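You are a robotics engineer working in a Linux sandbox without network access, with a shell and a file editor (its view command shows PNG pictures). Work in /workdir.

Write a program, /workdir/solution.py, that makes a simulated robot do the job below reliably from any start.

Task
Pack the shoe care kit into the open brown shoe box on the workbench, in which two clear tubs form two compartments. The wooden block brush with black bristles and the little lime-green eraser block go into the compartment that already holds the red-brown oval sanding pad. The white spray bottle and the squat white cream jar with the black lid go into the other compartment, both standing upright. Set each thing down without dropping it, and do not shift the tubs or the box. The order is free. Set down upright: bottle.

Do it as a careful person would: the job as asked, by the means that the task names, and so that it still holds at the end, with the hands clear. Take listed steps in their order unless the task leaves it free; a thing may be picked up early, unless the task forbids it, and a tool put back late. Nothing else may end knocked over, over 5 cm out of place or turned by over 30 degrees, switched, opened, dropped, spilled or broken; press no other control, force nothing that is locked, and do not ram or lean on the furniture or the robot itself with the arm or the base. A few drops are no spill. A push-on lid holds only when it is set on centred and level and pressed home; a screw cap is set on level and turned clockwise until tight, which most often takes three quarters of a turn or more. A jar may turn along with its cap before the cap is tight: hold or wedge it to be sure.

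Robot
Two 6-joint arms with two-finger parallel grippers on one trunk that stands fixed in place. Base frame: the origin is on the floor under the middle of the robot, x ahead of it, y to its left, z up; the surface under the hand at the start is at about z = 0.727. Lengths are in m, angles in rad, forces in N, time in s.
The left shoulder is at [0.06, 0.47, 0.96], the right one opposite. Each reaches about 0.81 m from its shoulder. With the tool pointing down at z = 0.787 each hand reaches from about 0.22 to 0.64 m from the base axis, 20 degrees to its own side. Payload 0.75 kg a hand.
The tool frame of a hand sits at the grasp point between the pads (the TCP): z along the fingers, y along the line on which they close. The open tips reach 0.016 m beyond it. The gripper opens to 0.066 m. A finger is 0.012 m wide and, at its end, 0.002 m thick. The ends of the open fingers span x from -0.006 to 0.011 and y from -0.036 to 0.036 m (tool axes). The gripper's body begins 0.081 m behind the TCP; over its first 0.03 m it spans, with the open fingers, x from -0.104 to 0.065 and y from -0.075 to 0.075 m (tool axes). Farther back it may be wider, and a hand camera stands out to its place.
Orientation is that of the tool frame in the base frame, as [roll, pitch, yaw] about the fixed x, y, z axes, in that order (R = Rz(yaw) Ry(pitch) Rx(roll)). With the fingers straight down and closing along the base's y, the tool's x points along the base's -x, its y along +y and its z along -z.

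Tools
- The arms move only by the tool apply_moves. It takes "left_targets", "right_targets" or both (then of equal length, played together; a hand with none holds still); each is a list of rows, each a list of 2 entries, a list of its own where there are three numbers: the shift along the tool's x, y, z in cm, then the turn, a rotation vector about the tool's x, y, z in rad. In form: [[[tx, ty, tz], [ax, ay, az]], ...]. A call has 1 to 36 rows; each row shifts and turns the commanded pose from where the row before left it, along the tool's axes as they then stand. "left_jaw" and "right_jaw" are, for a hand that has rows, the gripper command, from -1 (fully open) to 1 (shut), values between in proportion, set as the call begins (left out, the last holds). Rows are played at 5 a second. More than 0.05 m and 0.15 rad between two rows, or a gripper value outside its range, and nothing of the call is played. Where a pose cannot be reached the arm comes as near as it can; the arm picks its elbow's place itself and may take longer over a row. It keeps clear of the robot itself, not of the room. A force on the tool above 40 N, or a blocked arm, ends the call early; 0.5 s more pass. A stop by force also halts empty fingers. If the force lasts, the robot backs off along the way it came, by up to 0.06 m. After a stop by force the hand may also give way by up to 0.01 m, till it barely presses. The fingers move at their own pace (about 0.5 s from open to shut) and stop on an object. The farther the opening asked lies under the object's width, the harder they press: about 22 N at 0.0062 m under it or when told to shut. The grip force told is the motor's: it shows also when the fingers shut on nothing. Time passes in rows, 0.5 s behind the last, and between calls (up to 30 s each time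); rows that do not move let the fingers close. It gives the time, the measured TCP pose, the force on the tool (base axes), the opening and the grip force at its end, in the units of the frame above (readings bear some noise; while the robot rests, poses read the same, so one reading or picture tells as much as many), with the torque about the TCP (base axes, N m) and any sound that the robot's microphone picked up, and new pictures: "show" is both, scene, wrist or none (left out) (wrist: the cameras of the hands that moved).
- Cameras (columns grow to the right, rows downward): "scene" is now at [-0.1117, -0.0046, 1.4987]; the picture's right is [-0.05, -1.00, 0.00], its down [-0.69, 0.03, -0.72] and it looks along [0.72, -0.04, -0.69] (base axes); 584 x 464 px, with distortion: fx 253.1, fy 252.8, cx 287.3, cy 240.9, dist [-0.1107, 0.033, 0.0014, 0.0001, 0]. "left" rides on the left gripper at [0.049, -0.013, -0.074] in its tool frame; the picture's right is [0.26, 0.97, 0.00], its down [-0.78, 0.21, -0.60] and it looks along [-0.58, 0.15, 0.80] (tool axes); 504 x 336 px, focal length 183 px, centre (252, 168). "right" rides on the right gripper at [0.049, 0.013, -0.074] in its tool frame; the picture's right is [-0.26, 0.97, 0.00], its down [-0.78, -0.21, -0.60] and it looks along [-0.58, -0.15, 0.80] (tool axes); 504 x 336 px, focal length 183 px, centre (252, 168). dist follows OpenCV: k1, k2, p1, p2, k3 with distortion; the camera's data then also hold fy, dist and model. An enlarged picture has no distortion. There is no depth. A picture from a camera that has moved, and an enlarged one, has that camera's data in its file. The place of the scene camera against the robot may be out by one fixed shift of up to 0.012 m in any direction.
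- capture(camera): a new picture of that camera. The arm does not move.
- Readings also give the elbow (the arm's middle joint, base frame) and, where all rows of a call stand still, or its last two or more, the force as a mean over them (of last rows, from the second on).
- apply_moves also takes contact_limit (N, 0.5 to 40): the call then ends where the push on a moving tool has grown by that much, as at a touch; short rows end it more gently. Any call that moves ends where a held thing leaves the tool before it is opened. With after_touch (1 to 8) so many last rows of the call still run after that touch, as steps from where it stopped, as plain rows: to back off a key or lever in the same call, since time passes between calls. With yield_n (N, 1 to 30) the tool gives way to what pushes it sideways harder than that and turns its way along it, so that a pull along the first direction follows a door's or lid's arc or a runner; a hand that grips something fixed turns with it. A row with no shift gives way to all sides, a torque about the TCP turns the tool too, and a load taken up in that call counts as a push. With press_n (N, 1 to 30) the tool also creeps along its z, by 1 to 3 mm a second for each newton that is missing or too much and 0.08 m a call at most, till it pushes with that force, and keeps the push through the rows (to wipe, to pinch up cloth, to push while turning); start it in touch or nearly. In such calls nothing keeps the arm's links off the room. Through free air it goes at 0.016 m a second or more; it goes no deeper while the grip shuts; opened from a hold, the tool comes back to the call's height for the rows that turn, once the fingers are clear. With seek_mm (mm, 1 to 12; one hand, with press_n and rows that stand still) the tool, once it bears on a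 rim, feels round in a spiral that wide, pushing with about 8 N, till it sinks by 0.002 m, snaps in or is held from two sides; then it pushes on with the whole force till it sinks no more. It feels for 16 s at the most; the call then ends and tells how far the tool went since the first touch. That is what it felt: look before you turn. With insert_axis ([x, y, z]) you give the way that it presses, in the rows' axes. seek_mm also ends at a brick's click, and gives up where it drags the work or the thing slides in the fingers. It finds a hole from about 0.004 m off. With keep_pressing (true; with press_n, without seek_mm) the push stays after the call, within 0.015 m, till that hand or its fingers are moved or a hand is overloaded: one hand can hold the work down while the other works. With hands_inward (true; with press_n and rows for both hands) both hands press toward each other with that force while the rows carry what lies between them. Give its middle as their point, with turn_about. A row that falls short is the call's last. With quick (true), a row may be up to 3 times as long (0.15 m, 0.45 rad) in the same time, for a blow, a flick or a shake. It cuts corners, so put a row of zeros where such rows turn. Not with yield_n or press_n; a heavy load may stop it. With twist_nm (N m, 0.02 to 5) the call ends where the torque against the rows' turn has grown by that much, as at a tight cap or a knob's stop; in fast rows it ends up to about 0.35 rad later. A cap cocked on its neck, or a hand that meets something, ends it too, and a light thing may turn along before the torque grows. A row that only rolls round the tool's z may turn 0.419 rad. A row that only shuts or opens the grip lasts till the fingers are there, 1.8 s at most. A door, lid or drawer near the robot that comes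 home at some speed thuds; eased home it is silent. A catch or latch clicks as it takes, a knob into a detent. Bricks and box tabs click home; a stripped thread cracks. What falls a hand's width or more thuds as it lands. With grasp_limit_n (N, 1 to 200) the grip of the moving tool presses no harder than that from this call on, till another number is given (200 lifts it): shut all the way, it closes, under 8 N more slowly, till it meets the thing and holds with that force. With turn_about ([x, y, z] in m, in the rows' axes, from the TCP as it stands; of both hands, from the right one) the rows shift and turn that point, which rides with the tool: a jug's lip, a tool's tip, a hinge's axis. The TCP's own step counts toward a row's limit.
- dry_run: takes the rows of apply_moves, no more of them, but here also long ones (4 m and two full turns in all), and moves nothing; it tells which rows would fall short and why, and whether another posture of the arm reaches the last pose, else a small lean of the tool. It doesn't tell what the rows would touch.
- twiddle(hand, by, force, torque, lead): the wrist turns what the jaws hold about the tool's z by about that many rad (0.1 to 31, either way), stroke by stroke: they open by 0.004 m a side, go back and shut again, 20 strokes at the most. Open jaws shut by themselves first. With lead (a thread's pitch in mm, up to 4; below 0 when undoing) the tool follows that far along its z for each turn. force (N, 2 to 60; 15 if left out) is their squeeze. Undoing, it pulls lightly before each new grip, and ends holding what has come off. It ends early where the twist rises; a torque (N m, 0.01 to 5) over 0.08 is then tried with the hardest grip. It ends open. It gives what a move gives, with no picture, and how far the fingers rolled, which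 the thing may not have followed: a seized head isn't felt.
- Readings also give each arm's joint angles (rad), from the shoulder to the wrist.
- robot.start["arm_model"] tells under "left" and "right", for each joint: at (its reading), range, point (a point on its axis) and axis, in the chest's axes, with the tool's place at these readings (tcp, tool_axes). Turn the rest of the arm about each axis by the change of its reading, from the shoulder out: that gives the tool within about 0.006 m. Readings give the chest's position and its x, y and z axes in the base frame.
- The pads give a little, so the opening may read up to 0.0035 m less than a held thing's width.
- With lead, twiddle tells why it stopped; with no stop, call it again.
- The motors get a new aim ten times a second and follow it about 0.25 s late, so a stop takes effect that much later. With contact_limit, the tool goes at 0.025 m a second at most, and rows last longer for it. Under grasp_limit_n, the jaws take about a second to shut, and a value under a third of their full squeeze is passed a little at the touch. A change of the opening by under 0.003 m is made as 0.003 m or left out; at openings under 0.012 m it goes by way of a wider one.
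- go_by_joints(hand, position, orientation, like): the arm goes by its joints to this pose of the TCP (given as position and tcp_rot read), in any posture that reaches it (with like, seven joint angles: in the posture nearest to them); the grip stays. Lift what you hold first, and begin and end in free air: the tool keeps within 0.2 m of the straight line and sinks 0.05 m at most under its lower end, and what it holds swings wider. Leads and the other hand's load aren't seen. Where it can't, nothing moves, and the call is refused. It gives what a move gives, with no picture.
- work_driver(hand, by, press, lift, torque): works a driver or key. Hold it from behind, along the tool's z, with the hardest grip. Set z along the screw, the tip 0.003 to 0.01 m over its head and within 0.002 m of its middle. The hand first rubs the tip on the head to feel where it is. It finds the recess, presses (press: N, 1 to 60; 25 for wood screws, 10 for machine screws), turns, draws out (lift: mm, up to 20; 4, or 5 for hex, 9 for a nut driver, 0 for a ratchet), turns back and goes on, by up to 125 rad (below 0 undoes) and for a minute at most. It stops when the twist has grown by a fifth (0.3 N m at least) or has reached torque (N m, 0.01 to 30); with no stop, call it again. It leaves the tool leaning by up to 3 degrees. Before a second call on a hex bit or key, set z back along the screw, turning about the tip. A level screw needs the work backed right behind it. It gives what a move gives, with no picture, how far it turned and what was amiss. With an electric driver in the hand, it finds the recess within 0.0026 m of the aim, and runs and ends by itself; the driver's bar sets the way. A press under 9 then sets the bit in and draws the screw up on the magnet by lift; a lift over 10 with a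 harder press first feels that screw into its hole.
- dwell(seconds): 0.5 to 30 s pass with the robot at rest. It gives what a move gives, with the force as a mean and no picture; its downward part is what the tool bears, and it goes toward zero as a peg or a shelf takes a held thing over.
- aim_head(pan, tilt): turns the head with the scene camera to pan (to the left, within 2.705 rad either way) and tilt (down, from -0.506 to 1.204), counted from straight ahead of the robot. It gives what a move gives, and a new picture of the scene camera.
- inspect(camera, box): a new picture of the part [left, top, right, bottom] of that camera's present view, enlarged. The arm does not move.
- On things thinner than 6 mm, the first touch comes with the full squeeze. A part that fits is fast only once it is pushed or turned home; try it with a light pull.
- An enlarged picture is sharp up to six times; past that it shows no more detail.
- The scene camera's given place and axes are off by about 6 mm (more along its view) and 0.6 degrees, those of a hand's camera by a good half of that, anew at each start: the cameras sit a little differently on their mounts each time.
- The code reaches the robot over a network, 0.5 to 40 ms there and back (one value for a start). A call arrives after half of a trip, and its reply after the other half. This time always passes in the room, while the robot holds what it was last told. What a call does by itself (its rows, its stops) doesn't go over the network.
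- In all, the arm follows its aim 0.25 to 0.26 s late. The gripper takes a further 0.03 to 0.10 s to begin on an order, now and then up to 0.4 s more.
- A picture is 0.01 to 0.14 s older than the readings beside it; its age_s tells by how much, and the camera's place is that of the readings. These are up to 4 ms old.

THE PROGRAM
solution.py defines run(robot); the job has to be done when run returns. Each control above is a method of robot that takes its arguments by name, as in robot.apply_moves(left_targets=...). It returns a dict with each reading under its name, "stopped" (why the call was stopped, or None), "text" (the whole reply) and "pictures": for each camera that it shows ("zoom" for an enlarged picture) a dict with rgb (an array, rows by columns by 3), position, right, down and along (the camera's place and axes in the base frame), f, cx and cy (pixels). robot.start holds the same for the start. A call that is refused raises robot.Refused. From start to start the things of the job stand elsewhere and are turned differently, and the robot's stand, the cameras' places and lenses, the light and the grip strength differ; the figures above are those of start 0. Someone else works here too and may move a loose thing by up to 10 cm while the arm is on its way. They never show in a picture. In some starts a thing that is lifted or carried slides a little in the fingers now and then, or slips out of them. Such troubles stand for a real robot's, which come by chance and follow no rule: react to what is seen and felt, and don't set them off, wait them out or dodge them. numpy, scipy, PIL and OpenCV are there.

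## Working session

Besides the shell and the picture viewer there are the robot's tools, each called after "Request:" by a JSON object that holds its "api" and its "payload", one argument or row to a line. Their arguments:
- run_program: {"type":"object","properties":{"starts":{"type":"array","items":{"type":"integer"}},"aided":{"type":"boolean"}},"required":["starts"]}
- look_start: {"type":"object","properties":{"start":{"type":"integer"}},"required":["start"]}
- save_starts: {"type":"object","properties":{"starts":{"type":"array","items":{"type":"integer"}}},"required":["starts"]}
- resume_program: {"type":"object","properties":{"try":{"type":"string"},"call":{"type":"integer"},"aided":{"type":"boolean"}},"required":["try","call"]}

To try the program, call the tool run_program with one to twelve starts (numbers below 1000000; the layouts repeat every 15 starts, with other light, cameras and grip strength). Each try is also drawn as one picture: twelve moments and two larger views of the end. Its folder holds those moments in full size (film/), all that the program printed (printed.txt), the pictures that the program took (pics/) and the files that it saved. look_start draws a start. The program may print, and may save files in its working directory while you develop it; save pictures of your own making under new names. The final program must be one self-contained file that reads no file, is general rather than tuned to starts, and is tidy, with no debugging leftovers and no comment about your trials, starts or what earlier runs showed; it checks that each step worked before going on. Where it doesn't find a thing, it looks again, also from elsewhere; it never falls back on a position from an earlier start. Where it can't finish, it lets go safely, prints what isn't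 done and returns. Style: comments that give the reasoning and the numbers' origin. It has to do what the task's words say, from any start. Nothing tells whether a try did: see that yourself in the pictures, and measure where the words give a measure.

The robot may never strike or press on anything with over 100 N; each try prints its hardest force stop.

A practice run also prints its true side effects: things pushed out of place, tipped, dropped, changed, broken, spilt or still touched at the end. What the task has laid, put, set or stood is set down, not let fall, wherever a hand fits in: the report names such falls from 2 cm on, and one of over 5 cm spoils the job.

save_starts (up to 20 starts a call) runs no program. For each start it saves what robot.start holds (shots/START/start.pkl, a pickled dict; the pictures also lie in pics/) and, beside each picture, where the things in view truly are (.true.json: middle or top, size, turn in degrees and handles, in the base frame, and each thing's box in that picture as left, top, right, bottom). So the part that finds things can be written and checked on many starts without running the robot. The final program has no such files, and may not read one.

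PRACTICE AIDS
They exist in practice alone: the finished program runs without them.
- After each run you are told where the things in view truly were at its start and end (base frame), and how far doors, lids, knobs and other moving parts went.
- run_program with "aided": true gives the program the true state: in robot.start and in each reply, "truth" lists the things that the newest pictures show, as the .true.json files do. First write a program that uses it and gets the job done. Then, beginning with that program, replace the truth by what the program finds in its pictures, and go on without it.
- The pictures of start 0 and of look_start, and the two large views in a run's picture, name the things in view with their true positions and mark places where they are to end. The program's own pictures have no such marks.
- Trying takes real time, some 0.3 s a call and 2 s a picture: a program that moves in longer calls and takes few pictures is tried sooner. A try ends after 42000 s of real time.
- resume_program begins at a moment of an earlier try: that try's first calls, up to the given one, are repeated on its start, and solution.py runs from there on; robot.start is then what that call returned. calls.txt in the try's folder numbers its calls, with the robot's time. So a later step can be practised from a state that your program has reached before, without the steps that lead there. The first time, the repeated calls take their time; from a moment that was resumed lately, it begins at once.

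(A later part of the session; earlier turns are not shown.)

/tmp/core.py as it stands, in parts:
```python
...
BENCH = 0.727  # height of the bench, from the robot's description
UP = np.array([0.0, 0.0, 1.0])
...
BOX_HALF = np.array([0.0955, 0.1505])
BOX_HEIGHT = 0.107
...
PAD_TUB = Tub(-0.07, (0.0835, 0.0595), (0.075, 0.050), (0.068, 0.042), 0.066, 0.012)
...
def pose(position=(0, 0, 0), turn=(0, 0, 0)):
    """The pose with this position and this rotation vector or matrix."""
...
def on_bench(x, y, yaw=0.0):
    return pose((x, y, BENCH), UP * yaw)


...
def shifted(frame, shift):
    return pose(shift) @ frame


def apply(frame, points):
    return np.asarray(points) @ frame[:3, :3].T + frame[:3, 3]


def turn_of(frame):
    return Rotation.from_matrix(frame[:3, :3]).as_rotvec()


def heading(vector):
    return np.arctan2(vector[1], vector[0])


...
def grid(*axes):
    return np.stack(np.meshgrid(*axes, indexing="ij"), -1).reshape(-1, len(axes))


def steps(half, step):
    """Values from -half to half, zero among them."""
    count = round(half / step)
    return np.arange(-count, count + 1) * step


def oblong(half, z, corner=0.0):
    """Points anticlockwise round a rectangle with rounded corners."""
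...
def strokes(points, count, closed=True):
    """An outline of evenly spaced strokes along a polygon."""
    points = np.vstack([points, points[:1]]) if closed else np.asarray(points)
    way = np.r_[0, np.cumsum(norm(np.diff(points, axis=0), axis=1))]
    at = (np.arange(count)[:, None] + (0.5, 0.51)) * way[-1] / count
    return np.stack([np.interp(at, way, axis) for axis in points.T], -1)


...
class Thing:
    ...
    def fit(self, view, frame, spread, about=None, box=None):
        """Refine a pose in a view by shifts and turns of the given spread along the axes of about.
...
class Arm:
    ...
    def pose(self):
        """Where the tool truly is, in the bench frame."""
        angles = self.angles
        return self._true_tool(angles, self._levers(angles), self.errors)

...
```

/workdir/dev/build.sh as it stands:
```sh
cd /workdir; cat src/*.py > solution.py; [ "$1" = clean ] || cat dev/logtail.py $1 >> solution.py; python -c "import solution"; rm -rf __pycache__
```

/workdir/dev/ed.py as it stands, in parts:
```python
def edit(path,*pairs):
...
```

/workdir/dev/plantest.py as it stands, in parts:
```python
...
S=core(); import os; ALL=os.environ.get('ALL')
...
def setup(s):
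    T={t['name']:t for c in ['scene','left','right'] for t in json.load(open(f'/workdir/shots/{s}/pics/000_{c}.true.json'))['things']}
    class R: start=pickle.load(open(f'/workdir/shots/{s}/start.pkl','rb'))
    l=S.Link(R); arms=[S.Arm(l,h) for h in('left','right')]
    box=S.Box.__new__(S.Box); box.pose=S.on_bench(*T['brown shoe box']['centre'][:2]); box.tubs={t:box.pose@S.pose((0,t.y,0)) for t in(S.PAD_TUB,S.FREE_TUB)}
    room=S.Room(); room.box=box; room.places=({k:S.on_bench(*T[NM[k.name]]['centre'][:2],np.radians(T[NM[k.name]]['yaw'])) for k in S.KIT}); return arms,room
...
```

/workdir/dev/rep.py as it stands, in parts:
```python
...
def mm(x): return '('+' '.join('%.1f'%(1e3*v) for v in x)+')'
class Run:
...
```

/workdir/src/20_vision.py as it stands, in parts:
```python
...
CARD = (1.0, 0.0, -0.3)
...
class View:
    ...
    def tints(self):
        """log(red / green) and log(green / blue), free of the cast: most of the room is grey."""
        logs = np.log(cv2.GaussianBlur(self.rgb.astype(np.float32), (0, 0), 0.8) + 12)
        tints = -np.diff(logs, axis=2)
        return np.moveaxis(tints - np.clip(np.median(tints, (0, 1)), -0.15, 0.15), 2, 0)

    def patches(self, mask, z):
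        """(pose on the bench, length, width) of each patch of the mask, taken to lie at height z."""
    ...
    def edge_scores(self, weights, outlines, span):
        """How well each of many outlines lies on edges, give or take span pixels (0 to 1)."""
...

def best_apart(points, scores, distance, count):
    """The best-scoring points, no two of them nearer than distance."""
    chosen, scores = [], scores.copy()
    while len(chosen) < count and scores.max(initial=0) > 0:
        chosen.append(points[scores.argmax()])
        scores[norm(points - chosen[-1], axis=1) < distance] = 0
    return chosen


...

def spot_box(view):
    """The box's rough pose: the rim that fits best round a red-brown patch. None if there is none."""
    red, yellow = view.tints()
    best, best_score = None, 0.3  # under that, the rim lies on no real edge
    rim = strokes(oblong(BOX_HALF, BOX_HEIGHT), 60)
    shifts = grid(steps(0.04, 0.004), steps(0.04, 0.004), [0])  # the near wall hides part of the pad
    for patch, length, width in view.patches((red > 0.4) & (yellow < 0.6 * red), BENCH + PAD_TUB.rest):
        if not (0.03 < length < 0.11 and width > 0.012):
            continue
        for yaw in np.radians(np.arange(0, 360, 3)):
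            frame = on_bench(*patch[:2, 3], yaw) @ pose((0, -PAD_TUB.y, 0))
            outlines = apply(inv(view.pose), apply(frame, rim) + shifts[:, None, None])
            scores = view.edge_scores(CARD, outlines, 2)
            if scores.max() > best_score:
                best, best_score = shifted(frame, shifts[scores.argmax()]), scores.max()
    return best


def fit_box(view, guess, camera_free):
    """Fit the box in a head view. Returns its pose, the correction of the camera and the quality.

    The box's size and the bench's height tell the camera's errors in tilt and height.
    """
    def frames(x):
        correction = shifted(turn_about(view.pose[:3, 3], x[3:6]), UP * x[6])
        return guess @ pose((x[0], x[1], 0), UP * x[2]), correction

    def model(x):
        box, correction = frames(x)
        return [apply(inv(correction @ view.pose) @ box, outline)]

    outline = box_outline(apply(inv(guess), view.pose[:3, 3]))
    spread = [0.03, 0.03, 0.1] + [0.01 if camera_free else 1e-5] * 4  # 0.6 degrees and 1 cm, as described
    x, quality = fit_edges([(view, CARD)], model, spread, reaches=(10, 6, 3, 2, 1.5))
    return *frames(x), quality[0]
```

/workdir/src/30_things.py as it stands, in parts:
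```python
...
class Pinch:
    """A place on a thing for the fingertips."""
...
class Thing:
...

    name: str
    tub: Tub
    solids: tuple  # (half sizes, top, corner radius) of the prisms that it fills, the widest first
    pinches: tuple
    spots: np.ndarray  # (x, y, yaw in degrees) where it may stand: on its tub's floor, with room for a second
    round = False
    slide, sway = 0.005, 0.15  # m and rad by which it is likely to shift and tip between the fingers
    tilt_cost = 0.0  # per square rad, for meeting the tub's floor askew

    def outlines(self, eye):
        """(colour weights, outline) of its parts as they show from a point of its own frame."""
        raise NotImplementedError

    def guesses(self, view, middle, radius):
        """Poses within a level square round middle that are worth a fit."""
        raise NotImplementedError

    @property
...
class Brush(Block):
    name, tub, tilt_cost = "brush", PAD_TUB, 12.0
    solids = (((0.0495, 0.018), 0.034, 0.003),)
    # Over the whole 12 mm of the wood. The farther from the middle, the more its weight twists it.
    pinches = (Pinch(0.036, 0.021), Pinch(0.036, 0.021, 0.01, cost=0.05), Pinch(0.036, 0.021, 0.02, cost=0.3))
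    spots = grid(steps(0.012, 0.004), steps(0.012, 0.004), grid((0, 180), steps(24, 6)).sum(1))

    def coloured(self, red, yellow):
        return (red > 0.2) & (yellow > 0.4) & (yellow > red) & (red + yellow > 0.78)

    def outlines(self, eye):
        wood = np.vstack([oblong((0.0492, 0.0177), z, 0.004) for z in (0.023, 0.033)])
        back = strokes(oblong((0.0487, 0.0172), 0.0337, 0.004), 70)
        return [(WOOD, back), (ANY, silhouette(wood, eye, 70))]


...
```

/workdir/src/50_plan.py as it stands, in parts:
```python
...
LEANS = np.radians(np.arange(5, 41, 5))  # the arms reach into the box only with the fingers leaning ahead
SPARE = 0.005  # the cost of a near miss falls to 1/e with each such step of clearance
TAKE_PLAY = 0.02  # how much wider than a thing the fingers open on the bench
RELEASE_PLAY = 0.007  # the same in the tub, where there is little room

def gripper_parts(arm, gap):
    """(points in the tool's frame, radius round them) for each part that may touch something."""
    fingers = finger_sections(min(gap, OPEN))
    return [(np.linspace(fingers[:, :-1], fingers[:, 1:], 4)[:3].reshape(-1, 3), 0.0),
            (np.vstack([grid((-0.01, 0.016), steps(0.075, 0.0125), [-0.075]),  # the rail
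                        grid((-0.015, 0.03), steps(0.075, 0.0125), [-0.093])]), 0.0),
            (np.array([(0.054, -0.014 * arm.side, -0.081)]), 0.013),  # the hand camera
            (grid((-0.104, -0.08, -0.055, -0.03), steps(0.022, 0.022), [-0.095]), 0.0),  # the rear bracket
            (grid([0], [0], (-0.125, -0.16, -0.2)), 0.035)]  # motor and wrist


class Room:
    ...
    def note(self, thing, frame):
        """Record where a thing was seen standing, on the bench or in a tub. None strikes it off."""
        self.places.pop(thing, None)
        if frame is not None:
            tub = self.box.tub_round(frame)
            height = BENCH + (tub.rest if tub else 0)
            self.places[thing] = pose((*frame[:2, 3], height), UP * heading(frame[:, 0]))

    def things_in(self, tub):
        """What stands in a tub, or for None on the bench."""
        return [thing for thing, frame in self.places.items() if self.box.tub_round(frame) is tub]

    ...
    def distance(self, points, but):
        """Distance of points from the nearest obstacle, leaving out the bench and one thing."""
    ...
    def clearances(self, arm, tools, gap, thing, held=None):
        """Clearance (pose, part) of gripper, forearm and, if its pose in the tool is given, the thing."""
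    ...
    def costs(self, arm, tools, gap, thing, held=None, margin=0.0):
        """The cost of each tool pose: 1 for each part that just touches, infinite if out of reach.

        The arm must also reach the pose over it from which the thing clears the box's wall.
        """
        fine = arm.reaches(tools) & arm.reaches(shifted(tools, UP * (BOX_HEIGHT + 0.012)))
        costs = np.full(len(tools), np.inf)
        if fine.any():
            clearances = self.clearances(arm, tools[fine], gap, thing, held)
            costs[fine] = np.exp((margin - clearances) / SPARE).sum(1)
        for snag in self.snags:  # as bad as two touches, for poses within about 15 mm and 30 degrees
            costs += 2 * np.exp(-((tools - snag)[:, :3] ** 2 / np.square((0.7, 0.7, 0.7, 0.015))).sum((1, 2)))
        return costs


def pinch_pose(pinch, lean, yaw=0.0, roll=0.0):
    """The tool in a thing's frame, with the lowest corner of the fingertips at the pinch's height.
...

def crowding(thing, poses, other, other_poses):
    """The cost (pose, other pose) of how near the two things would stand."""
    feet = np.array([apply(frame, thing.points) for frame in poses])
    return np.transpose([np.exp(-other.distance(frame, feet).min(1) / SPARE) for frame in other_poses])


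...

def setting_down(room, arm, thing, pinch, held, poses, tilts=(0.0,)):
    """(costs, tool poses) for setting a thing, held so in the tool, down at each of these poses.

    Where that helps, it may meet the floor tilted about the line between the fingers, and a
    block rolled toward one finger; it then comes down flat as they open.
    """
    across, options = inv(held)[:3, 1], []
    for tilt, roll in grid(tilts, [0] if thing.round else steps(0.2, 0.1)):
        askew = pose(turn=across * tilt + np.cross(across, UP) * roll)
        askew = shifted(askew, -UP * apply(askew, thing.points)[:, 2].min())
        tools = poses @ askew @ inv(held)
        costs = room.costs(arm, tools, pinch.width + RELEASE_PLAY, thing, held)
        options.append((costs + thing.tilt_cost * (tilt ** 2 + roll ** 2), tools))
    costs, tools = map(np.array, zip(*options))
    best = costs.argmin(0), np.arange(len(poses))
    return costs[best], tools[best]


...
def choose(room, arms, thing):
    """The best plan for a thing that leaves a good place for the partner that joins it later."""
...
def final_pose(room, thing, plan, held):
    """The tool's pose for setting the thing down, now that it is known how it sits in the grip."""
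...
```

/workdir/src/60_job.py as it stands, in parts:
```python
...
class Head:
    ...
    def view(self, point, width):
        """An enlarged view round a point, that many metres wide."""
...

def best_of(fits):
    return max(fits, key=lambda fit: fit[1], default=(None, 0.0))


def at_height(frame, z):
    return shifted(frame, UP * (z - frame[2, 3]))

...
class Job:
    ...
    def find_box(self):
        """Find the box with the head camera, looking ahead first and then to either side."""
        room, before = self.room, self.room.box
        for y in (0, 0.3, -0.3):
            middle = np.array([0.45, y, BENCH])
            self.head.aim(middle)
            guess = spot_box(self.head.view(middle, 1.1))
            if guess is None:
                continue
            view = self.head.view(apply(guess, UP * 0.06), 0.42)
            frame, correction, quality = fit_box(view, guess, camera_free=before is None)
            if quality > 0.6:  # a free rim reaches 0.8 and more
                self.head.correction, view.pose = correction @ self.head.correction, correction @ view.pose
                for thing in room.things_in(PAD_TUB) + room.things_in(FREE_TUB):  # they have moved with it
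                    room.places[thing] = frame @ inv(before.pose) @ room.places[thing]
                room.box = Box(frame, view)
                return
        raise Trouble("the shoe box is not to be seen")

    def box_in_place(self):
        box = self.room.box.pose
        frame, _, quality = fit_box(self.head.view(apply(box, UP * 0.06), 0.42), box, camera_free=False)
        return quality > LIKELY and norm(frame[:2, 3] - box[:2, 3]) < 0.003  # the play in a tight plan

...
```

```bash
cd /workdir && PYTHONPATH=dev python -B - <<'E'
from ed import edit
edit('src/50_plan.py',
("SPARE = 0.005  # the cost of a near miss falls to 1/e with each such step of clearance\n","SPARE = 0.003  # clearance that the errors of seeing and steering may use up\n"),
('''def gripper_parts(arm, gap):
''','''def risk(clearance):
    """The cost of a near miss: 1 where a touch gets likely, falling to 1/e with each further SPARE."""
    return np.exp(1 - clearance / SPARE)


def gripper_parts(arm, gap):
'''),
('''        """The cost of each tool pose: 1 for each part that just touches, infinite if out of reach.
''','''        """The cost of each tool pose: the risks of all its parts, or infinite if out of reach.
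'''),
('''            clearances = self.clearances(arm, tools[fine], gap, thing, held)
            costs[fine] = np.exp((margin - clearances) / SPARE).sum(1)
        for snag in self.snags:  # as bad as two touches, for poses within about 15 mm and 30 degrees
            costs += 2 * np.exp(''','''            costs[fine] = risk(self.clearances(arm, tools[fine], gap, thing, held) - margin).sum(1)
        for snag in self.snags:  # as bad as a touch, for poses within about 15 mm and 30 degrees
            costs += 3 * np.exp('''),
('''def crowding(thing, poses, other, other_poses):
''','''def setting_down(''','''def spacing(thing, poses, other, other_poses):
    """How far (pose, other pose) the thing's foot would stand from the other; negative under it."""
    feet = np.array([apply(frame, thing.points) for frame in poses])
    return np.transpose([other.distance(frame, feet).min(1) for frame in other_poses])


def covering(room, thing, poses):
    """The cost of each pose for lying on what is in the tub already.

    It is less than that of a touch: better the brush on the eraser than the hand against the box.
    """
    return 2 * sum(spacing(other, [room.places[other]], thing, poses)[0] < 0
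                   for other in room.things_in(thing.tub) if other is not thing)


'''),
)
E
sed -n '/^def targets/,$p' src/50_plan.py; cat dev/ed.py
```

```text
def targets(box, thing):
    return np.array([box.tubs[thing.tub] @ pose((x, y, thing.tub.rest), UP * np.radians(yaw))
                     for x, y, yaw in thing.spots])


def spacing(thing, poses, other, other_poses):
    """How far (pose, other pose) the thing's foot would stand from the other; negative under it."""
    feet = np.array([apply(frame, thing.points) for frame in poses])
    return np.transpose([other.distance(frame, feet).min(1) for frame in other_poses])


def covering(room, thing, poses):
    """The cost of each pose for lying on what is in the tub already.

    It is less than that of a touch: better the brush on the eraser than the hand against the box.
    """
    return 2 * sum(spacing(other, [room.places[other]], thing, poses)[0] < 0
                   for other in room.things_in(thing.tub) if other is not thing)


def setting_down(room, arm, thing, pinch, held, poses, tilts=(0.0,)):
    """(costs, tool poses) for setting a thing, held so in the tool, down at each of these poses.

    Where that helps, it may meet the floor tilted about the line between the fingers, and a
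    block rolled toward one finger; it then comes down flat as they open.
    """
    across, options = inv(held)[:3, 1], []
    for tilt, roll in grid(tilts, [0] if thing.round else steps(0.2, 0.1)):
        askew = pose(turn=across * tilt + np.cross(across, UP) * roll)
        askew = shifted(askew, -UP * apply(askew, thing.points)[:, 2].min())
        tools = poses @ askew @ inv(held)
        costs = room.costs(arm, tools, pinch.width + RELEASE_PLAY, thing, held)
        options.append((costs + thing.tilt_cost * (tilt ** 2 + roll ** 2), tools))
    costs, tools = map(np.array, zip(*options))
    best = costs.argmin(0), np.arange(len(poses))
    return costs[best], tools[best]


def plans(room, arms, thing):
    """The cheapest plan for each pose in the tub that the thing can be brought to."""
    poses, place, best = targets(room.box, thing), room.places[thing], {}
    covers = covering(room, thing, poses)
    # (yaw, roll) of the grasp; a block that is taken with some roll squares up as the fingers shut.
    choices = np.radians(grid(range(0, 360, 10), [0]) if thing.round else grid((0, 180), steps(12, 6)))
    for arm, lean, pinch in itertools.product(arms, LEANS, thing.pinches):
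        grasps = np.array([pinch_pose(pinch, lean, *choice) for choice in choices])
        tools = place @ grasps
        twist = wrap(heading(tools[:, :2, 1].T) - np.pi / 2 - heading(place[:3, 3] - arm.shoulder))
        # Roll raises one finger, which loses this share of its hold.
        lost = pinch.width * np.sin(choices[:, 1]) / (thing.solids[0][1] - max(pinch.z, 0))
        # On the open bench there is room to keep 5 mm farther off. Twist and lean only break ties.
        taking = (room.costs(arm, tools, pinch.width + TAKE_PLAY, thing, margin=0.005)
                  + 2 * lost ** 2 + 0.02 * twist ** 2 + 0.5 * lean ** 2 + pinch.cost)
        if not np.isfinite(taking.min()):
            continue
        setting, _ = setting_down(room, arm, thing, pinch, inv(pinch_pose(pinch, lean)), poses)
        costs = taking.min() + setting + covers
        for i in np.flatnonzero(np.isfinite(costs)):
            if i not in best or costs[i] < best[i].cost:
                best[i] = Plan(costs[i], arm, pinch, lean, grasps[taking.argmin()], poses[i])
    return list(best.values())


def choose(room, arms, thing):
    """The best plan for a thing that leaves a good place for the partner that joins it later."""
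    partner = next((other for other in room.unpacked if other.tub is thing.tub and other is not thing), None)
    own = plans(room, arms, thing)
    if not own:
        raise Trouble(f"no hand reaches both the {thing.name} and its tub")
    if partner is None:
        return min(own, key=lambda plan: plan.cost)
    later = plans(room, arms, partner) if partner in room.places else []
    later_poses = [plan.target for plan in later] or targets(room.box, partner)
    costs = (np.add.outer([plan.cost for plan in own], [plan.cost for plan in later] or [0.0])
             + crowding(thing, [plan.target for plan in own], partner, later_poses))
    i, j = np.unravel_index(costs.argmin(), costs.shape)
    own[i].reserved = partner, later_poses[j]
    return own[i]


def final_pose(room, thing, plan, held):
    """The tool's pose for setting the thing down, now that it is known how it sits in the grip."""
    poses = targets(room.box, thing)
    costs, tools = setting_down(room, plan.arm, thing, plan.pinch, held, poses, steps(0.3, 0.06))
    costs = costs + covering(room, thing, poses)
    if plan.reserved:
        costs = costs + crowding(thing, poses, plan.reserved[0], plan.reserved[1:])[:, 0]
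    # Other things being equal, keep to the plan.
    costs = costs + [0.02 * norm(turn_of(inv(plan.target) @ frame)) + 3 * norm((frame - plan.target)[:3, 3])
                     for frame in poses]
    if not np.isfinite(costs.min()):
        raise Trouble(f"the {thing.name} sits so in the grip that the arm does not reach its tub")
    return tools[costs.argmin()]


def edit(path,*pairs):
    path='/workdir/'+path; s=open(path).read()
    for p in pairs:
        if len(p)==2:
            assert p[0] in s,p[0]; s=s.replace(*p)
        else:
            i=s.index(p[0]); j=len(s) if p[1] is None else s.index(p[1],i); s=s[:i]+p[2]+s[j:]
    open(path,'w').write(s)
```

```bash
cd /workdir && PYTHONPATH=dev python -B - <<'E'
from ed import edit
edit('src/50_plan.py',
("def setting_down(room, arm, thing, pinch, held, poses, tilts=(0.0,)):","def setting_down(room, arm, thing, pinch, held, poses, tilts):"),
("""    covers = covering(room, thing, poses)
""","""    covers, tilts = covering(room, thing, poses), [0] if thing.round else steps(0.15, 0.15)
"""),
("inv(pinch_pose(pinch, lean)), poses)\n","inv(pinch_pose(pinch, lean)), poses, tilts)\n"),
("+ crowding(thing, [plan.target for plan in own], partner, later_poses))","+ risk(spacing(thing, [plan.target for plan in own], partner, later_poses)))"),
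("""    costs = costs + covering(room, thing, poses)
    if plan.reserved:
        costs = costs + crowding(thing, poses, plan.reserved[0], plan.reserved[1:])[:, 0]
    # Other things being equal, keep to the plan.
    costs = costs + [0.02 * norm(turn_of(inv(plan.target) @ frame)) + 3 * norm((frame - plan.target)[:3, 3])
                     for frame in poses]
""","""    costs += covering(room, thing, poses)
    if plan.reserved:
        costs += risk(spacing(thing, poses, plan.reserved[0], plan.reserved[1:])[:, 0])
    # Other things being equal, keep to the plan.
    costs += [0.02 * norm(turn_of(inv(plan.target) @ frame)) + 3 * norm((frame - plan.target)[:3, 3])
              for frame in poses]
"""))
E
(ALL=1 python dev/plantest.py 0 1 2 3 4 5 6 7 > /tmp/a.txt & ALL=1 python dev/plantest.py 8 9 10 11 12 13 14 > /tmp/b.txt; wait); cat /tmp/a.txt /tmp/b.txt
```

```text
 0 am jar l c0.26 az -30 lean 15 roll  0 w58 x 0 31 -> [27 -6] -50 tilt 0 [ 9 11 22 12]
 0 eraser r c0.18 az 139 lean 15 roll -0 w34 x 0 22 -> [ 0 23] -0 tilt 3 [15 17 18 14]
 0 brush  r c0.53 az  32 lean 10 roll  0 w36 x 0 49 -> [ 4 -8] 0 tilt 6 [ 9 24 19  7]
 0 bottle l c0.06 az -60 lean  5 roll -0 w49 x 0 57 -> [-36  12] -130 tilt 0 [23 79 69 11]
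 1 am jar l c0.26 az -30 lean 15 roll  0 w58 x 0 31 -> [27 -6] -50 tilt 0 [ 9 11 22 12]
 1 eraser r c0.08 az  57 lean 10 roll -0 w34 x 0 36 -> [ 0 23] 0 tilt 0 [13 17 19 14]
 1 brush  r c0.53 az  21 lean 10 roll -0 w36 x 0 86 -> [ 4 -8] 0 tilt 6 [ 9 24 19  7]
 1 bottle l c0.07 az -31 lean  5 roll  0 w49 x 0 26 -> [-36  12] -130 tilt 0 [23 79 69 11]
 2 am jar l c0.42 az -80 lean 20 roll -0 w58 x 0 31 -> [30 -6] -50 tilt 0 [10 11 17 12]
 2 eraser r c0.31 az 194 lean 20 roll -0 w34 x 0 23 -> [ 0 23] -0 tilt 7 [15 17 15 14]
 2 brush  r c0.51 az  66 lean  5 roll  0 w36 x 0 58 -> [-12  -8] 180 tilt 6 [ 9 25 37  7]
 2 bottle l c0.07 az -52 lean 10 roll  0 w49 x 0 76 -> [-36   8] -30 tilt 0 [26 77 63 12]
 3 am jar l c0.20 az -30 lean 15 roll  0 w58 x 0 31 -> [27  6] 50 tilt 0 [ 9 22 37 12]
 3 eraser r c0.53 az  74 lean 10 roll  0 w34 x 0 21 -> [22 23] -1 tilt 13 [15 14  9 14]
 3 brush  r c1.07 az  53 lean 15 roll -0 w36 x10 74 -> [ 4 -8] -6 tilt 7 [ 6 14  9  7]
 3 bottle l c0.07 az -40 lean  5 roll -0 w49 x 0 28 -> [-36 -12] -40 tilt 0 [24 79 69 11]
 4 am jar l c0.26 az -30 lean 15 roll -0 w58 x 0 31 -> [27 -6] -50 tilt 0 [ 9 11 22 12]
 4 eraser r c0.08 az  47 lean 10 roll -0 w34 x 0 33 -> [ 0 23] 0 tilt 0 [13 17 19 14]
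 4 brush  r c0.54 az  -8 lean 10 roll -0 w36 x 0 50 -> [ 4 -8] 0 tilt 6 [ 9 24 19  7]
 4 bottle l c0.06 az -42 lean  5 roll -0 w49 x 0 63 -> [-36  12] -130 tilt 0 [23 79 69 11]
 5 am jar l c0.41 az -50 lean 20 roll  0 w58 x 0 29 -> [30 -6] -50 tilt 0 [10 11 17 12]
 5 eraser r c0.09 az  83 lean 10 roll -0 w34 x 0 33 -> [ 0 23] 0 tilt 0 [13 17 19 14]
 5 brush  r c0.72 az  73 lean  5 roll  6 w36 x 0 18 -> [-12  -8] 180 tilt 6 [ 9 25 37  7]
 5 bottle l c0.07 az -48 lean 10 roll -0 w49 x 0 68 -> [-36   8] -30 tilt 0 [26 77 63 12]
 6 am jar l c0.20 az -30 lean 15 roll -0 w58 x 0 31 -> [27  6] 50 tilt 0 [ 9 22 37 12]
 6 eraser r c0.68 az  92 lean 25 roll -0 w34 x 0 11 -> [ 0 23] -0 tilt 10 [15 17 13 15]
 6 brush  r c0.57 az  86 lean 15 roll -0 w36 x 0 62 -> [12 -8] -0 tilt 6 [ 9 21 18  7]
 6 bottle l c0.07 az -37 lean  5 roll -0 w49 x 0 26 -> [-36 -12] -40 tilt 0 [24 79 69 11]
 7 am jar l c0.26 az -30 lean 15 roll -0 w58 x 0 31 -> [27 -6] -50 tilt 0 [ 9 11 22 12]
 7 eraser r c0.09 az  61 lean 10 roll  0 w34 x 0 26 -> [ 0 23] 0 tilt 0 [13 17 19 14]
 7 brush  r c0.58 az -51 lean 10 roll -0 w36 x 0 30 -> [ 4 -8] 0 tilt 6 [ 9 24 19  7]
 7 bottle l c0.06 az -65 lean  5 roll -0 w49 x 0 45 -> [-36  12] -130 tilt 0 [23 79 69 11]
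30.74767541885376
 8 am jar l c0.32 az-120 lean 15 roll -0 w58 x 0 24 -> [27 -6] -50 tilt 0 [ 9 11 22 12]
 8 eraser r c0.10 az  84 lean 10 roll  0 w34 x 0 21 -> [ 0 23] 0 tilt 0 [13 17 19 14]
 8 brush  r c0.60 az 134 lean 10 roll  0 w36 x 0 32 -> [ 4 -8] 0 tilt 6 [ 9 24 19  7]
 8 bottle l c0.06 az -36 lean  5 roll  0 w49 x 0 79 -> [-36  12] -130 tilt 0 [23 79 69 11]
 9 am jar l c0.20 az -30 lean 15 roll -0 w58 x 0 31 -> [27  6] 50 tilt 0 [ 9 22 37 12]
 9 eraser l c1.01 az -89 lean 25 roll -6 w34 x 0 14 -> [ 33 -19] -166 tilt 13 [ 9 15  9 15]
 9 brush  r c1.85 az 139 lean 25 roll  0 w36 x20 57 -> [4 4] 24 tilt 7 [9 6 7 4]
 9 bottle l c0.06 az -43 lean  5 roll  0 w49 x 0 39 -> [-36 -12] -40 tilt 0 [24 79 69 11]
10 am jar l c0.23 az -90 lean 15 roll  0 w58 x 0 23 -> [27  6] 50 tilt 0 [ 9 22 37 12]
10 eraser r c0.51 az  44 lean 10 roll -0 w34 x 0 29 -> [22 23] -1 tilt 13 [15 14  9 14]
10 brush  r c1.07 az  51 lean 15 roll -0 w36 x10 81 -> [ 4 -8] -6 tilt 7 [ 6 14  9  7]
10 bottle l c0.06 az -31 lean  5 roll -0 w49 x 0 77 -> [-36 -12] -40 tilt 0 [24 79 69 11]
11 am jar l c0.54 az -30 lean 20 roll -0 w58 x 0 37 -> [27 -3] -30 tilt 0 [ 7 11 29 15]
11 eraser r c0.58 az 121 lean 25 roll -0 w34 x 0 27 -> [11 23] 1 tilt 13 [16  9  8 15]
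11 brush  r c1.15 az  42 lean 15 roll  0 w36 x10 55 -> [12 -8] 0 tilt 7 [ 5 14 15  7]
11 bottle l c0.10 az -63 lean 10 roll -0 w49 x 0 58 -> [-36  12] -30 tilt 0 [25 77 63 11]
12 am jar l c0.31 az-110 lean 15 roll -0 w58 x 0 21 -> [27 -6] -50 tilt 0 [ 9 11 22 12]
12 eraser r c0.13 az 142 lean 10 roll  0 w34 x 0 28 -> [ 0 23] 0 tilt 0 [13 17 19 14]
12 brush  r c0.58 az 141 lean 10 roll  0 w36 x 0 39 -> [ 4 -8] 0 tilt 6 [ 9 24 19  7]
12 bottle l c0.06 az -44 lean  5 roll -0 w49 x 0 59 -> [-36  12] -130 tilt 0 [23 79 69 11]
13 am jar l c0.32 az-130 lean 15 roll -0 w58 x 0 27 -> [27 -6] -50 tilt 0 [ 9 11 22 12]
13 eraser r c0.16 az -16 lean 15 roll -0 w34 x 0 25 -> [ 0 23] -0 tilt 3 [15 17 18 14]
13 brush  r c0.56 az 116 lean 10 roll -0 w36 x 0 78 -> [ 4 -8] 0 tilt 6 [ 9 24 19  7]
13 bottle l c0.06 az -42 lean  5 roll -0 w49 x 0 87 -> [-36  12] -130 tilt 0 [23 79 69 11]
14 am jar l c0.33 az-130 lean 15 roll -0 w58 x 0 28 -> [27 -6] -50 tilt 0 [ 9 11 22 12]
14 eraser r c0.08 az  46 lean 10 roll -0 w34 x 0 34 -> [ 0 23] 0 tilt 0 [13 17 19 14]
14 brush  r c0.75 az  17 lean 10 roll  6 w36 x 0 18 -> [ 4 -8] 0 tilt 6 [ 9 24 19  7]
14 bottle l c0.06 az -36 lean  5 roll -0 w49 x 0 70 -> [-36  12] -130 tilt 0 [23 79 69 11]
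48.28384876251221
```

```bash
cd /workdir && PYTHONPATH=dev python -B - <<'E'
from ed import edit
edit('src/50_plan.py',
("""    covers, tilts = covering(room, thing, poses), [0] if thing.round else steps(0.15, 0.15)
""","""    covers = covering(room, thing, poses)
"""),
("inv(pinch_pose(pinch, lean)), poses, tilts)\n","inv(pinch_pose(pinch, lean)), poses, thing.tilts)\n"))
edit('src/30_things.py',
("""    tilt_cost = 0.0  # per square rad, for meeting the tub's floor askew
""","""    tilt_cost = 0.0  # per square rad, for meeting the tub's floor askew
    tilts = (0.0,)  # how far askew a plan may have it from the outset
"""),
("""grid((0, 180), steps(24, 6)).sum(1))
""","""grid((0, 180), steps(24, 6)).sum(1))
    tilts = (-0.15, 0.0, 0.15)  # its middle is then 7 mm over the floor as it is let go
"""))
E
cat > /tmp/t4.py <<'E'
import sys; sys.path.insert(0,'/workdir/dev')
from plantest import *
from numpy.linalg import inv,norm
jar,er,br,bo=S.KIT
s=int(sys.argv[1]); var=sys.argv[2]
if var=='b': type(br).pinches=br.pinches+(S.Pinch(.036,.021,-.02,cost=.3),)
rng=np.random.default_rng(1)
for n in range(12):
    arms,room=setup(s); room.note(jar,room.box.tubs[jar.tub]@S.pose((.027,.006,0))); out=''
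    for a in arms: a.errors[S.BENCH_SHIFT]=rng.normal(0,.006,3)
    for k in (er,br):
        p=S.choose(room,arms,k)
        held=S.shifted(inv(S.pinch_pose(p.pinch,p.lean)),rng.normal(0,.0015,3)*(1,0,1)); tl=S.final_pose(room,k,p,held); loc=inv(room.box.tubs[k.tub])@tl@held
        cl=room.clearances(p.arm,tl[None],p.pinch.width+.007,k,held)[0]
        room.note(k,S.shifted(tl@held,rng.normal(0,.0025,3)))
        out+=' | %s c%.2f lean%3.0f a%3.0f %s %.0f t%.0f %s'%(p.arm.name[0],p.cost,np.degrees(p.lean),p.pinch.ahead*1e3,(loc[:2,3]*1e3).round().astype(int),np.degrees(S.heading(loc[:,0])),np.degrees(np.arccos(min(1,loc[2,2]))),(cl[[1,2,3,6]]*1e3).round().astype(int))
    print(var,out,'er %.0f'%(1e3*br.distance(tl@held,S.apply(room.places[er],er.points)).min()),flush=True)
E
(python /tmp/t4.py 9 a > /tmp/a.txt & python /tmp/t4.py 9 b > /tmp/b.txt; wait); cat /tmp/a.txt /tmp/b.txt
```

```text
a  | l c1.15 lean 20 a  0 [ 33 -19] -165 t12 [ 9 15 11 14] | r c1.83 lean 25 a 20 [4 4] 24 t7 [8 5 6 4] er 6
a  | l c0.42 lean 20 a -6 [ 33 -19] -15 t11 [10 14 15 15] | r c2.14 lean 15 a 20 [-8  4] 23 t12 [11 11  8  5] er 5
a  | l c0.90 lean 15 a  0 [ 33 -19] -165 t11 [ 7 15 12 14] | r c2.27 lean 25 a 20 [8 4] 24 t10 [10  8  7  5] er 5
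a  | l c0.90 lean 15 a  0 [ 33 -19] -165 t11 [ 7 13 11 14] | r c2.27 lean 25 a 20 [12  8] 18 t14 [9 5 6 6] er 6
a  | l c1.15 lean 20 a  0 [ 22 -23] -165 t6 [10 13  7 10] | r c1.71 lean 25 a 20 [12  4] 18 t10 [10  7 10  7] er 8
a  | l c1.15 lean 20 a  0 [ 33 -19] -165 t12 [ 8 14  9 14] | r c1.69 lean 25 a 20 [8 4] 24 t7 [10  8 10  4] er 6
a  | l c0.90 lean 15 a  0 [ 33 -19] -165 t11 [ 7 14 11 14] | r c1.71 lean 25 a 20 [8 4] 18 t10 [10  5  8  8] er 8
a  | l c1.25 lean 20 a  0 [ 33 -19] -165 t11 [ 9 15  5 14] | r c1.84 lean 25 a 20 [8 4] 24 t10 [9 5 7 5] er 4
a  | l c0.90 lean 15 a  0 [ 33 -19] -165 t12 [ 8 14  6 14] | r c1.82 lean 25 a 20 [8 4] 24 t7 [ 7  3 11  4] er 5
a  | l c0.75 lean 15 a  0 [  0 -23] 180 t6 [16  8 12 14] | r c1.75 lean 30 a 20 [12 12] -0 t9 [5 5 8 9] er 12
a  | l c0.42 lean 20 a -6 [ 33 -19] -15 t11 [ 9 13 17 15] | r c1.63 lean 15 a 20 [-4  8] 17 t12 [11 10  8  6] er 7
a  | l c0.90 lean 15 a  0 [ 33 -19] -165 t11 [ 7 13 10 14] | r c1.56 lean 25 a 20 [12  4] 18 t10 [10  7  9  7] er 7
b  | l c0.70 lean 15 a  0 [ 22 -23] 180 t11 [16 15 12 14] | r c1.83 lean 25 a-20 [-12   4] 7 t15 [ 5 10 11  5] er 6
b  | l c0.70 lean 15 a  0 [ 22 -23] 180 t11 [17 14 10 14] | r c1.68 lean 25 a-20 [-12   8] 7 t15 [10 12 13  9] er 10
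b  | l c0.70 lean 15 a  0 [ 22 -23] 180 t11 [15 15 12 14] | r c2.48 lean 25 a-20 [-12   8] 7 t13 [6 6 5 9] er 10
b  | l c0.70 lean 15 a  0 [ 22 -23] 180 t12 [14 15 15 15] | r c2.56 lean 25 a-20 [-12   8] 7 t13 [3 3 2 9] er 9
b  | l c0.84 lean 15 a  0 [ 22 -23] -180 t12 [16 14  8 14] | r c1.78 lean 25 a-20 [-12   4] 13 t15 [ 3 11 12  9] er 12
b  | l c0.70 lean 15 a  0 [ 22 -23] 180 t11 [14 14 10 14] | r c1.81 lean 25 a-20 [-8 12] 1 t13 [10  7  6 13] er 13
b  | l c0.59 lean 15 a  0 [ 11 -23] 180 t6 [15 15 12 14] | r c1.80 lean 25 a-20 [-12   4] 13 t15 [4 8 9 8] er 8
b  | l c0.84 lean 15 a  0 [ 11 -23] 180 t11 [16  8 11 14] | r c1.87 lean 25 a-20 [-8 12] 7 t13 [6 4 2 9] er 13
b  | l c0.70 lean 15 a  0 [ 22 -23] 180 t11 [13 14 10 14] | r c1.83 lean 25 a-20 [-12   8] 7 t15 [ 7  8  9 10] er 11
b  | l c0.42 lean 20 a -6 [ 33 -19] -15 t11 [10 14 18 15] | r c1.63 lean 25 a-20 [-12  12] 7 t15 [10 10 11  7] er 7
b  | l c0.70 lean 15 a  0 [ 22 -23] 180 t11 [15 13  9 14] | r c1.41 lean 15 a 20 [-4  4] 17 t12 [10 10  8  8] er 7
b  | l c0.59 lean 15 a  0 [ 11 -23] 180 t6 [15 15 10 14] | r c1.72 lean 25 a-20 [-12   8] 7 t15 [10 11 12 10] er 12
```

```bash
cd /workdir && PYTHONPATH=dev python -B - <<'E'
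from ed import edit
edit('src/20_vision.py',
('def spot_box(view):','def fit_box(','''def place_rim(view, frame, reach, step):
    """Shift a pose of the box by up to reach, so that its rim lies best on edges. Returns pose and score."""
    rim = apply(frame, strokes(oblong(BOX_HALF, BOX_HEIGHT), 60))
    shifts = grid(steps(reach, step), steps(reach, step), [0])
    scores = view.edge_scores(CARD, apply(inv(view.pose), rim + shifts[:, None, None]), 2)
    return shifted(frame, shifts[scores.argmax()]), scores.max()


def spot_box(view, last):
    """The box's rough pose, sought round each red-brown patch and near the last box. None if not seen."""
    red, yellow = view.tints()
    fits = []
    for patch, length, width in view.patches((red > 0.4) & (yellow < 0.6 * red), BENCH + PAD_TUB.rest):
        if 0.03 < length < 0.11 and width > 0.012:  # the near wall hides up to 4 cm of the pad
            fits += [place_rim(view, on_bench(*patch[:2, 3], yaw) @ pose((0, -PAD_TUB.y, 0)), 0.04, 0.004)
                     for yaw in np.radians(range(0, 360, 3))]
    if last is not None:  # by now the brush may cover the pad
        fits += [place_rim(view, last.pose @ pose(turn=UP * yaw), 0.1, 0.004) for yaw in steps(0.5, 0.05)]
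    frame, score = best_of(fits)
    return frame if score > 0.3 else None  # under that, the rim lies on no real edge


'''),
('''def best_apart(''','''def best_of(fits):
    """The (pose, quality) of the highest quality."""
    return max(fits, key=lambda fit: fit[1], default=(None, 0.0))


def best_apart('''))
edit('src/60_job.py',
('''def best_of(fits):
    return max(fits, key=lambda fit: fit[1], default=(None, 0.0))


''',''),
("spot_box(self.head.view(middle, 1.1))","spot_box(self.head.view(middle, 1.1), before)"),
('''        frame, _, quality = fit_box(self.head.view(apply(box, UP * 0.06), 0.42), box, camera_free=False)
''','''        view = self.head.view(apply(box, UP * 0.06), 0.42)
        # Slid along its length, the box would still fit at the old place with its two long sides.
        frame, _, quality = fit_box(view, place_rim(view, box, 0.05, 0.002)[0], camera_free=False)
'''),
("< 0.003  # the play in a tight plan","< SPARE"))
E
awk 'length>110{print FILENAME": "FNR}' src/*.py
cat > /tmp/t6.py <<'E'
import sys,glob,os,time; sys.path.insert(0,'/workdir/dev')
from rep import *
for d in sys.argv[1:]:
    r=Run(d); o=[]
    for e in r.ev:
        if e['kind']=='fitbox' and 'box_in_place' in e['who']:
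            v=r.view(e['view']); t=time.time(); f,_,q=S.fit_box(v,S.place_rim(v,r.box.pose,.05,.002)[0],False); t=time.time()-t
            g=S.shifted(r.box.pose,(0,.09,0)); f2,_,q2=S.fit_box(v,S.place_rim(v,g,.05,.002)[0],False)
            o.append('%.2f%s/%.2f%s[%.0f]'%(e['q'],mm((e['frame']-r.box.pose)[:2,3]),q,mm((f-r.box.pose)[:2,3]),1e3*norm((f2-g)[:2,3])) if norm((e['frame']-f)[:2,3])>.0005 or q<.5 or norm((f2-g)[:2,3])<.005 else '.')
        if e['kind']=='view' and 'find_box' in e['who']:
            v=r.view(e['view'])
            if v.f<800:
                t1=time.time(); g=S.spot_box(v,r.box); o.append('SPOT '+('None' if g is None else mm((g-r.box.pose)[:2,3])+'%.0f'%np.degrees(S.heading(g[:,0])))+' %.1fs'%(time.time()-t1))
    print(d,' '.join(o),'%.2f'%t)
E
python /tmp/t6.py $(cd runs; ls -d 030_* 029_*)
```

```text
029_start250239 SPOT (12.0 -4.0)-0 2.6s . . . . . . . . . . 0.05
029_start395111 SPOT (4.0 0.0)-0 2.7s . . . . . . . . . 0.05
030_start11 SPOT (0.5 2.2)0 2.6s . . . . . . . . . 0.05
030_start24 SPOT (12.3 7.1)0 2.8s . . . . . . . . . 0.05
030_start395111 SPOT (8.0 0.0)-0 2.0s . . . . . . . . . . 0.05
030_start671049 SPOT (-1.2 4.8)0 1.7s . . . . . . . . . 0.07
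030_start9 SPOT (-4.5 1.3)0 2.6s . . . . . . . . . SPOT (-4.0 -4.0)0 1.7s SPOT (-4.0 0.0)0 1.8s SPOT (0.0 -12.0)0 1.8s 0.50(0.1 -0.6)/0.91(0.3 -10.1)[28] 0.43(0.1 -1.1)/0.81(0.2 -10.1)[28] 0.05
030_start99939 SPOT (-8.0 0.0)0 2.5s . . . . . . . . SPOT (0.0 -4.0)0 1.7s SPOT (0.0 0.0)0 1.6s SPOT (0.0 -8.0)0 1.7s . SPOT (0.0 -4.0)0 1.7s SPOT (0.0 0.0)0 1.9s SPOT (0.0 -8.0)0 1.8s 0.54(0.0 -2.5)/0.93(0.1 -7.7)[27] . . SPOT (0.0 -4.0)0 1.8s SPOT (0.0 0.0)0 2.2s SPOT (0.0 -8.0)0 1.9s 0.05
```

```bash
cd /workdir && bash dev/build.sh && ls runs | wc -l; cat runs/*/printed.txt | grep -i -e "^Packing" -e "^Not done" | sed 's/[0-9.]\+/N/g' | sort | uniq -c | sort -rn | cut -c1-220 | head -30; cat dev/faults.py
```

```text
111
     17 Packing the eraser: the eraser is no longer where it wasN
      4 Packing the spray bottle: the shoe box is not to be seenN
      4 Packing the brush: the brush is no longer where it wasN
      2 Packing the eraser: the fingers are N mm apart, which does not suit the eraserN
      2 Packing the cream jar: the left arm was stopped by force (fake)N
      2 Packing the brush: the fingers are N mm apart, which does not suit the brushN
      1 Packing the spray bottle: the box has been movedN
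      1 Packing the eraser: the fingers do not get down beside the eraserN
      1 Packing the cream jar: the fingers are N mm apart, which does not suit the cream jarN
      1 Packing the brush: something is in the way of the right handN
      1 Not done: the spray bottle is not in its compartmentN


# test of the recovery code only: let go of each thing once, 2 cm over the bench, and fake one force stop
DONE=set()
_inh=Job.in_hand
def _in_hand(s,thing,plan,held):
    if thing.name not in DONE:
        DONE.add(thing.name); plan.arm.set_gap(min(plan.pinch.width+0.006,OPEN)); plan.arm.set_gap(0)
    return _inh(s,thing,plan,held)
Job.in_hand=_in_hand
_pl=Arm._play
def _play(s,commands,**o):
    if 'descend' in _who(1) and 'stop' not in DONE and 'take' in _who(1)+_who(3):
        r=_pl(s,commands,contact_limit=0.5,**o)
        if r: DONE.add('stop'); print('faked',r,s.angles[2]); return 'stopped by force (fake)'
        return r
    return _pl(s,commands,**o)
Arm._play=_play
```

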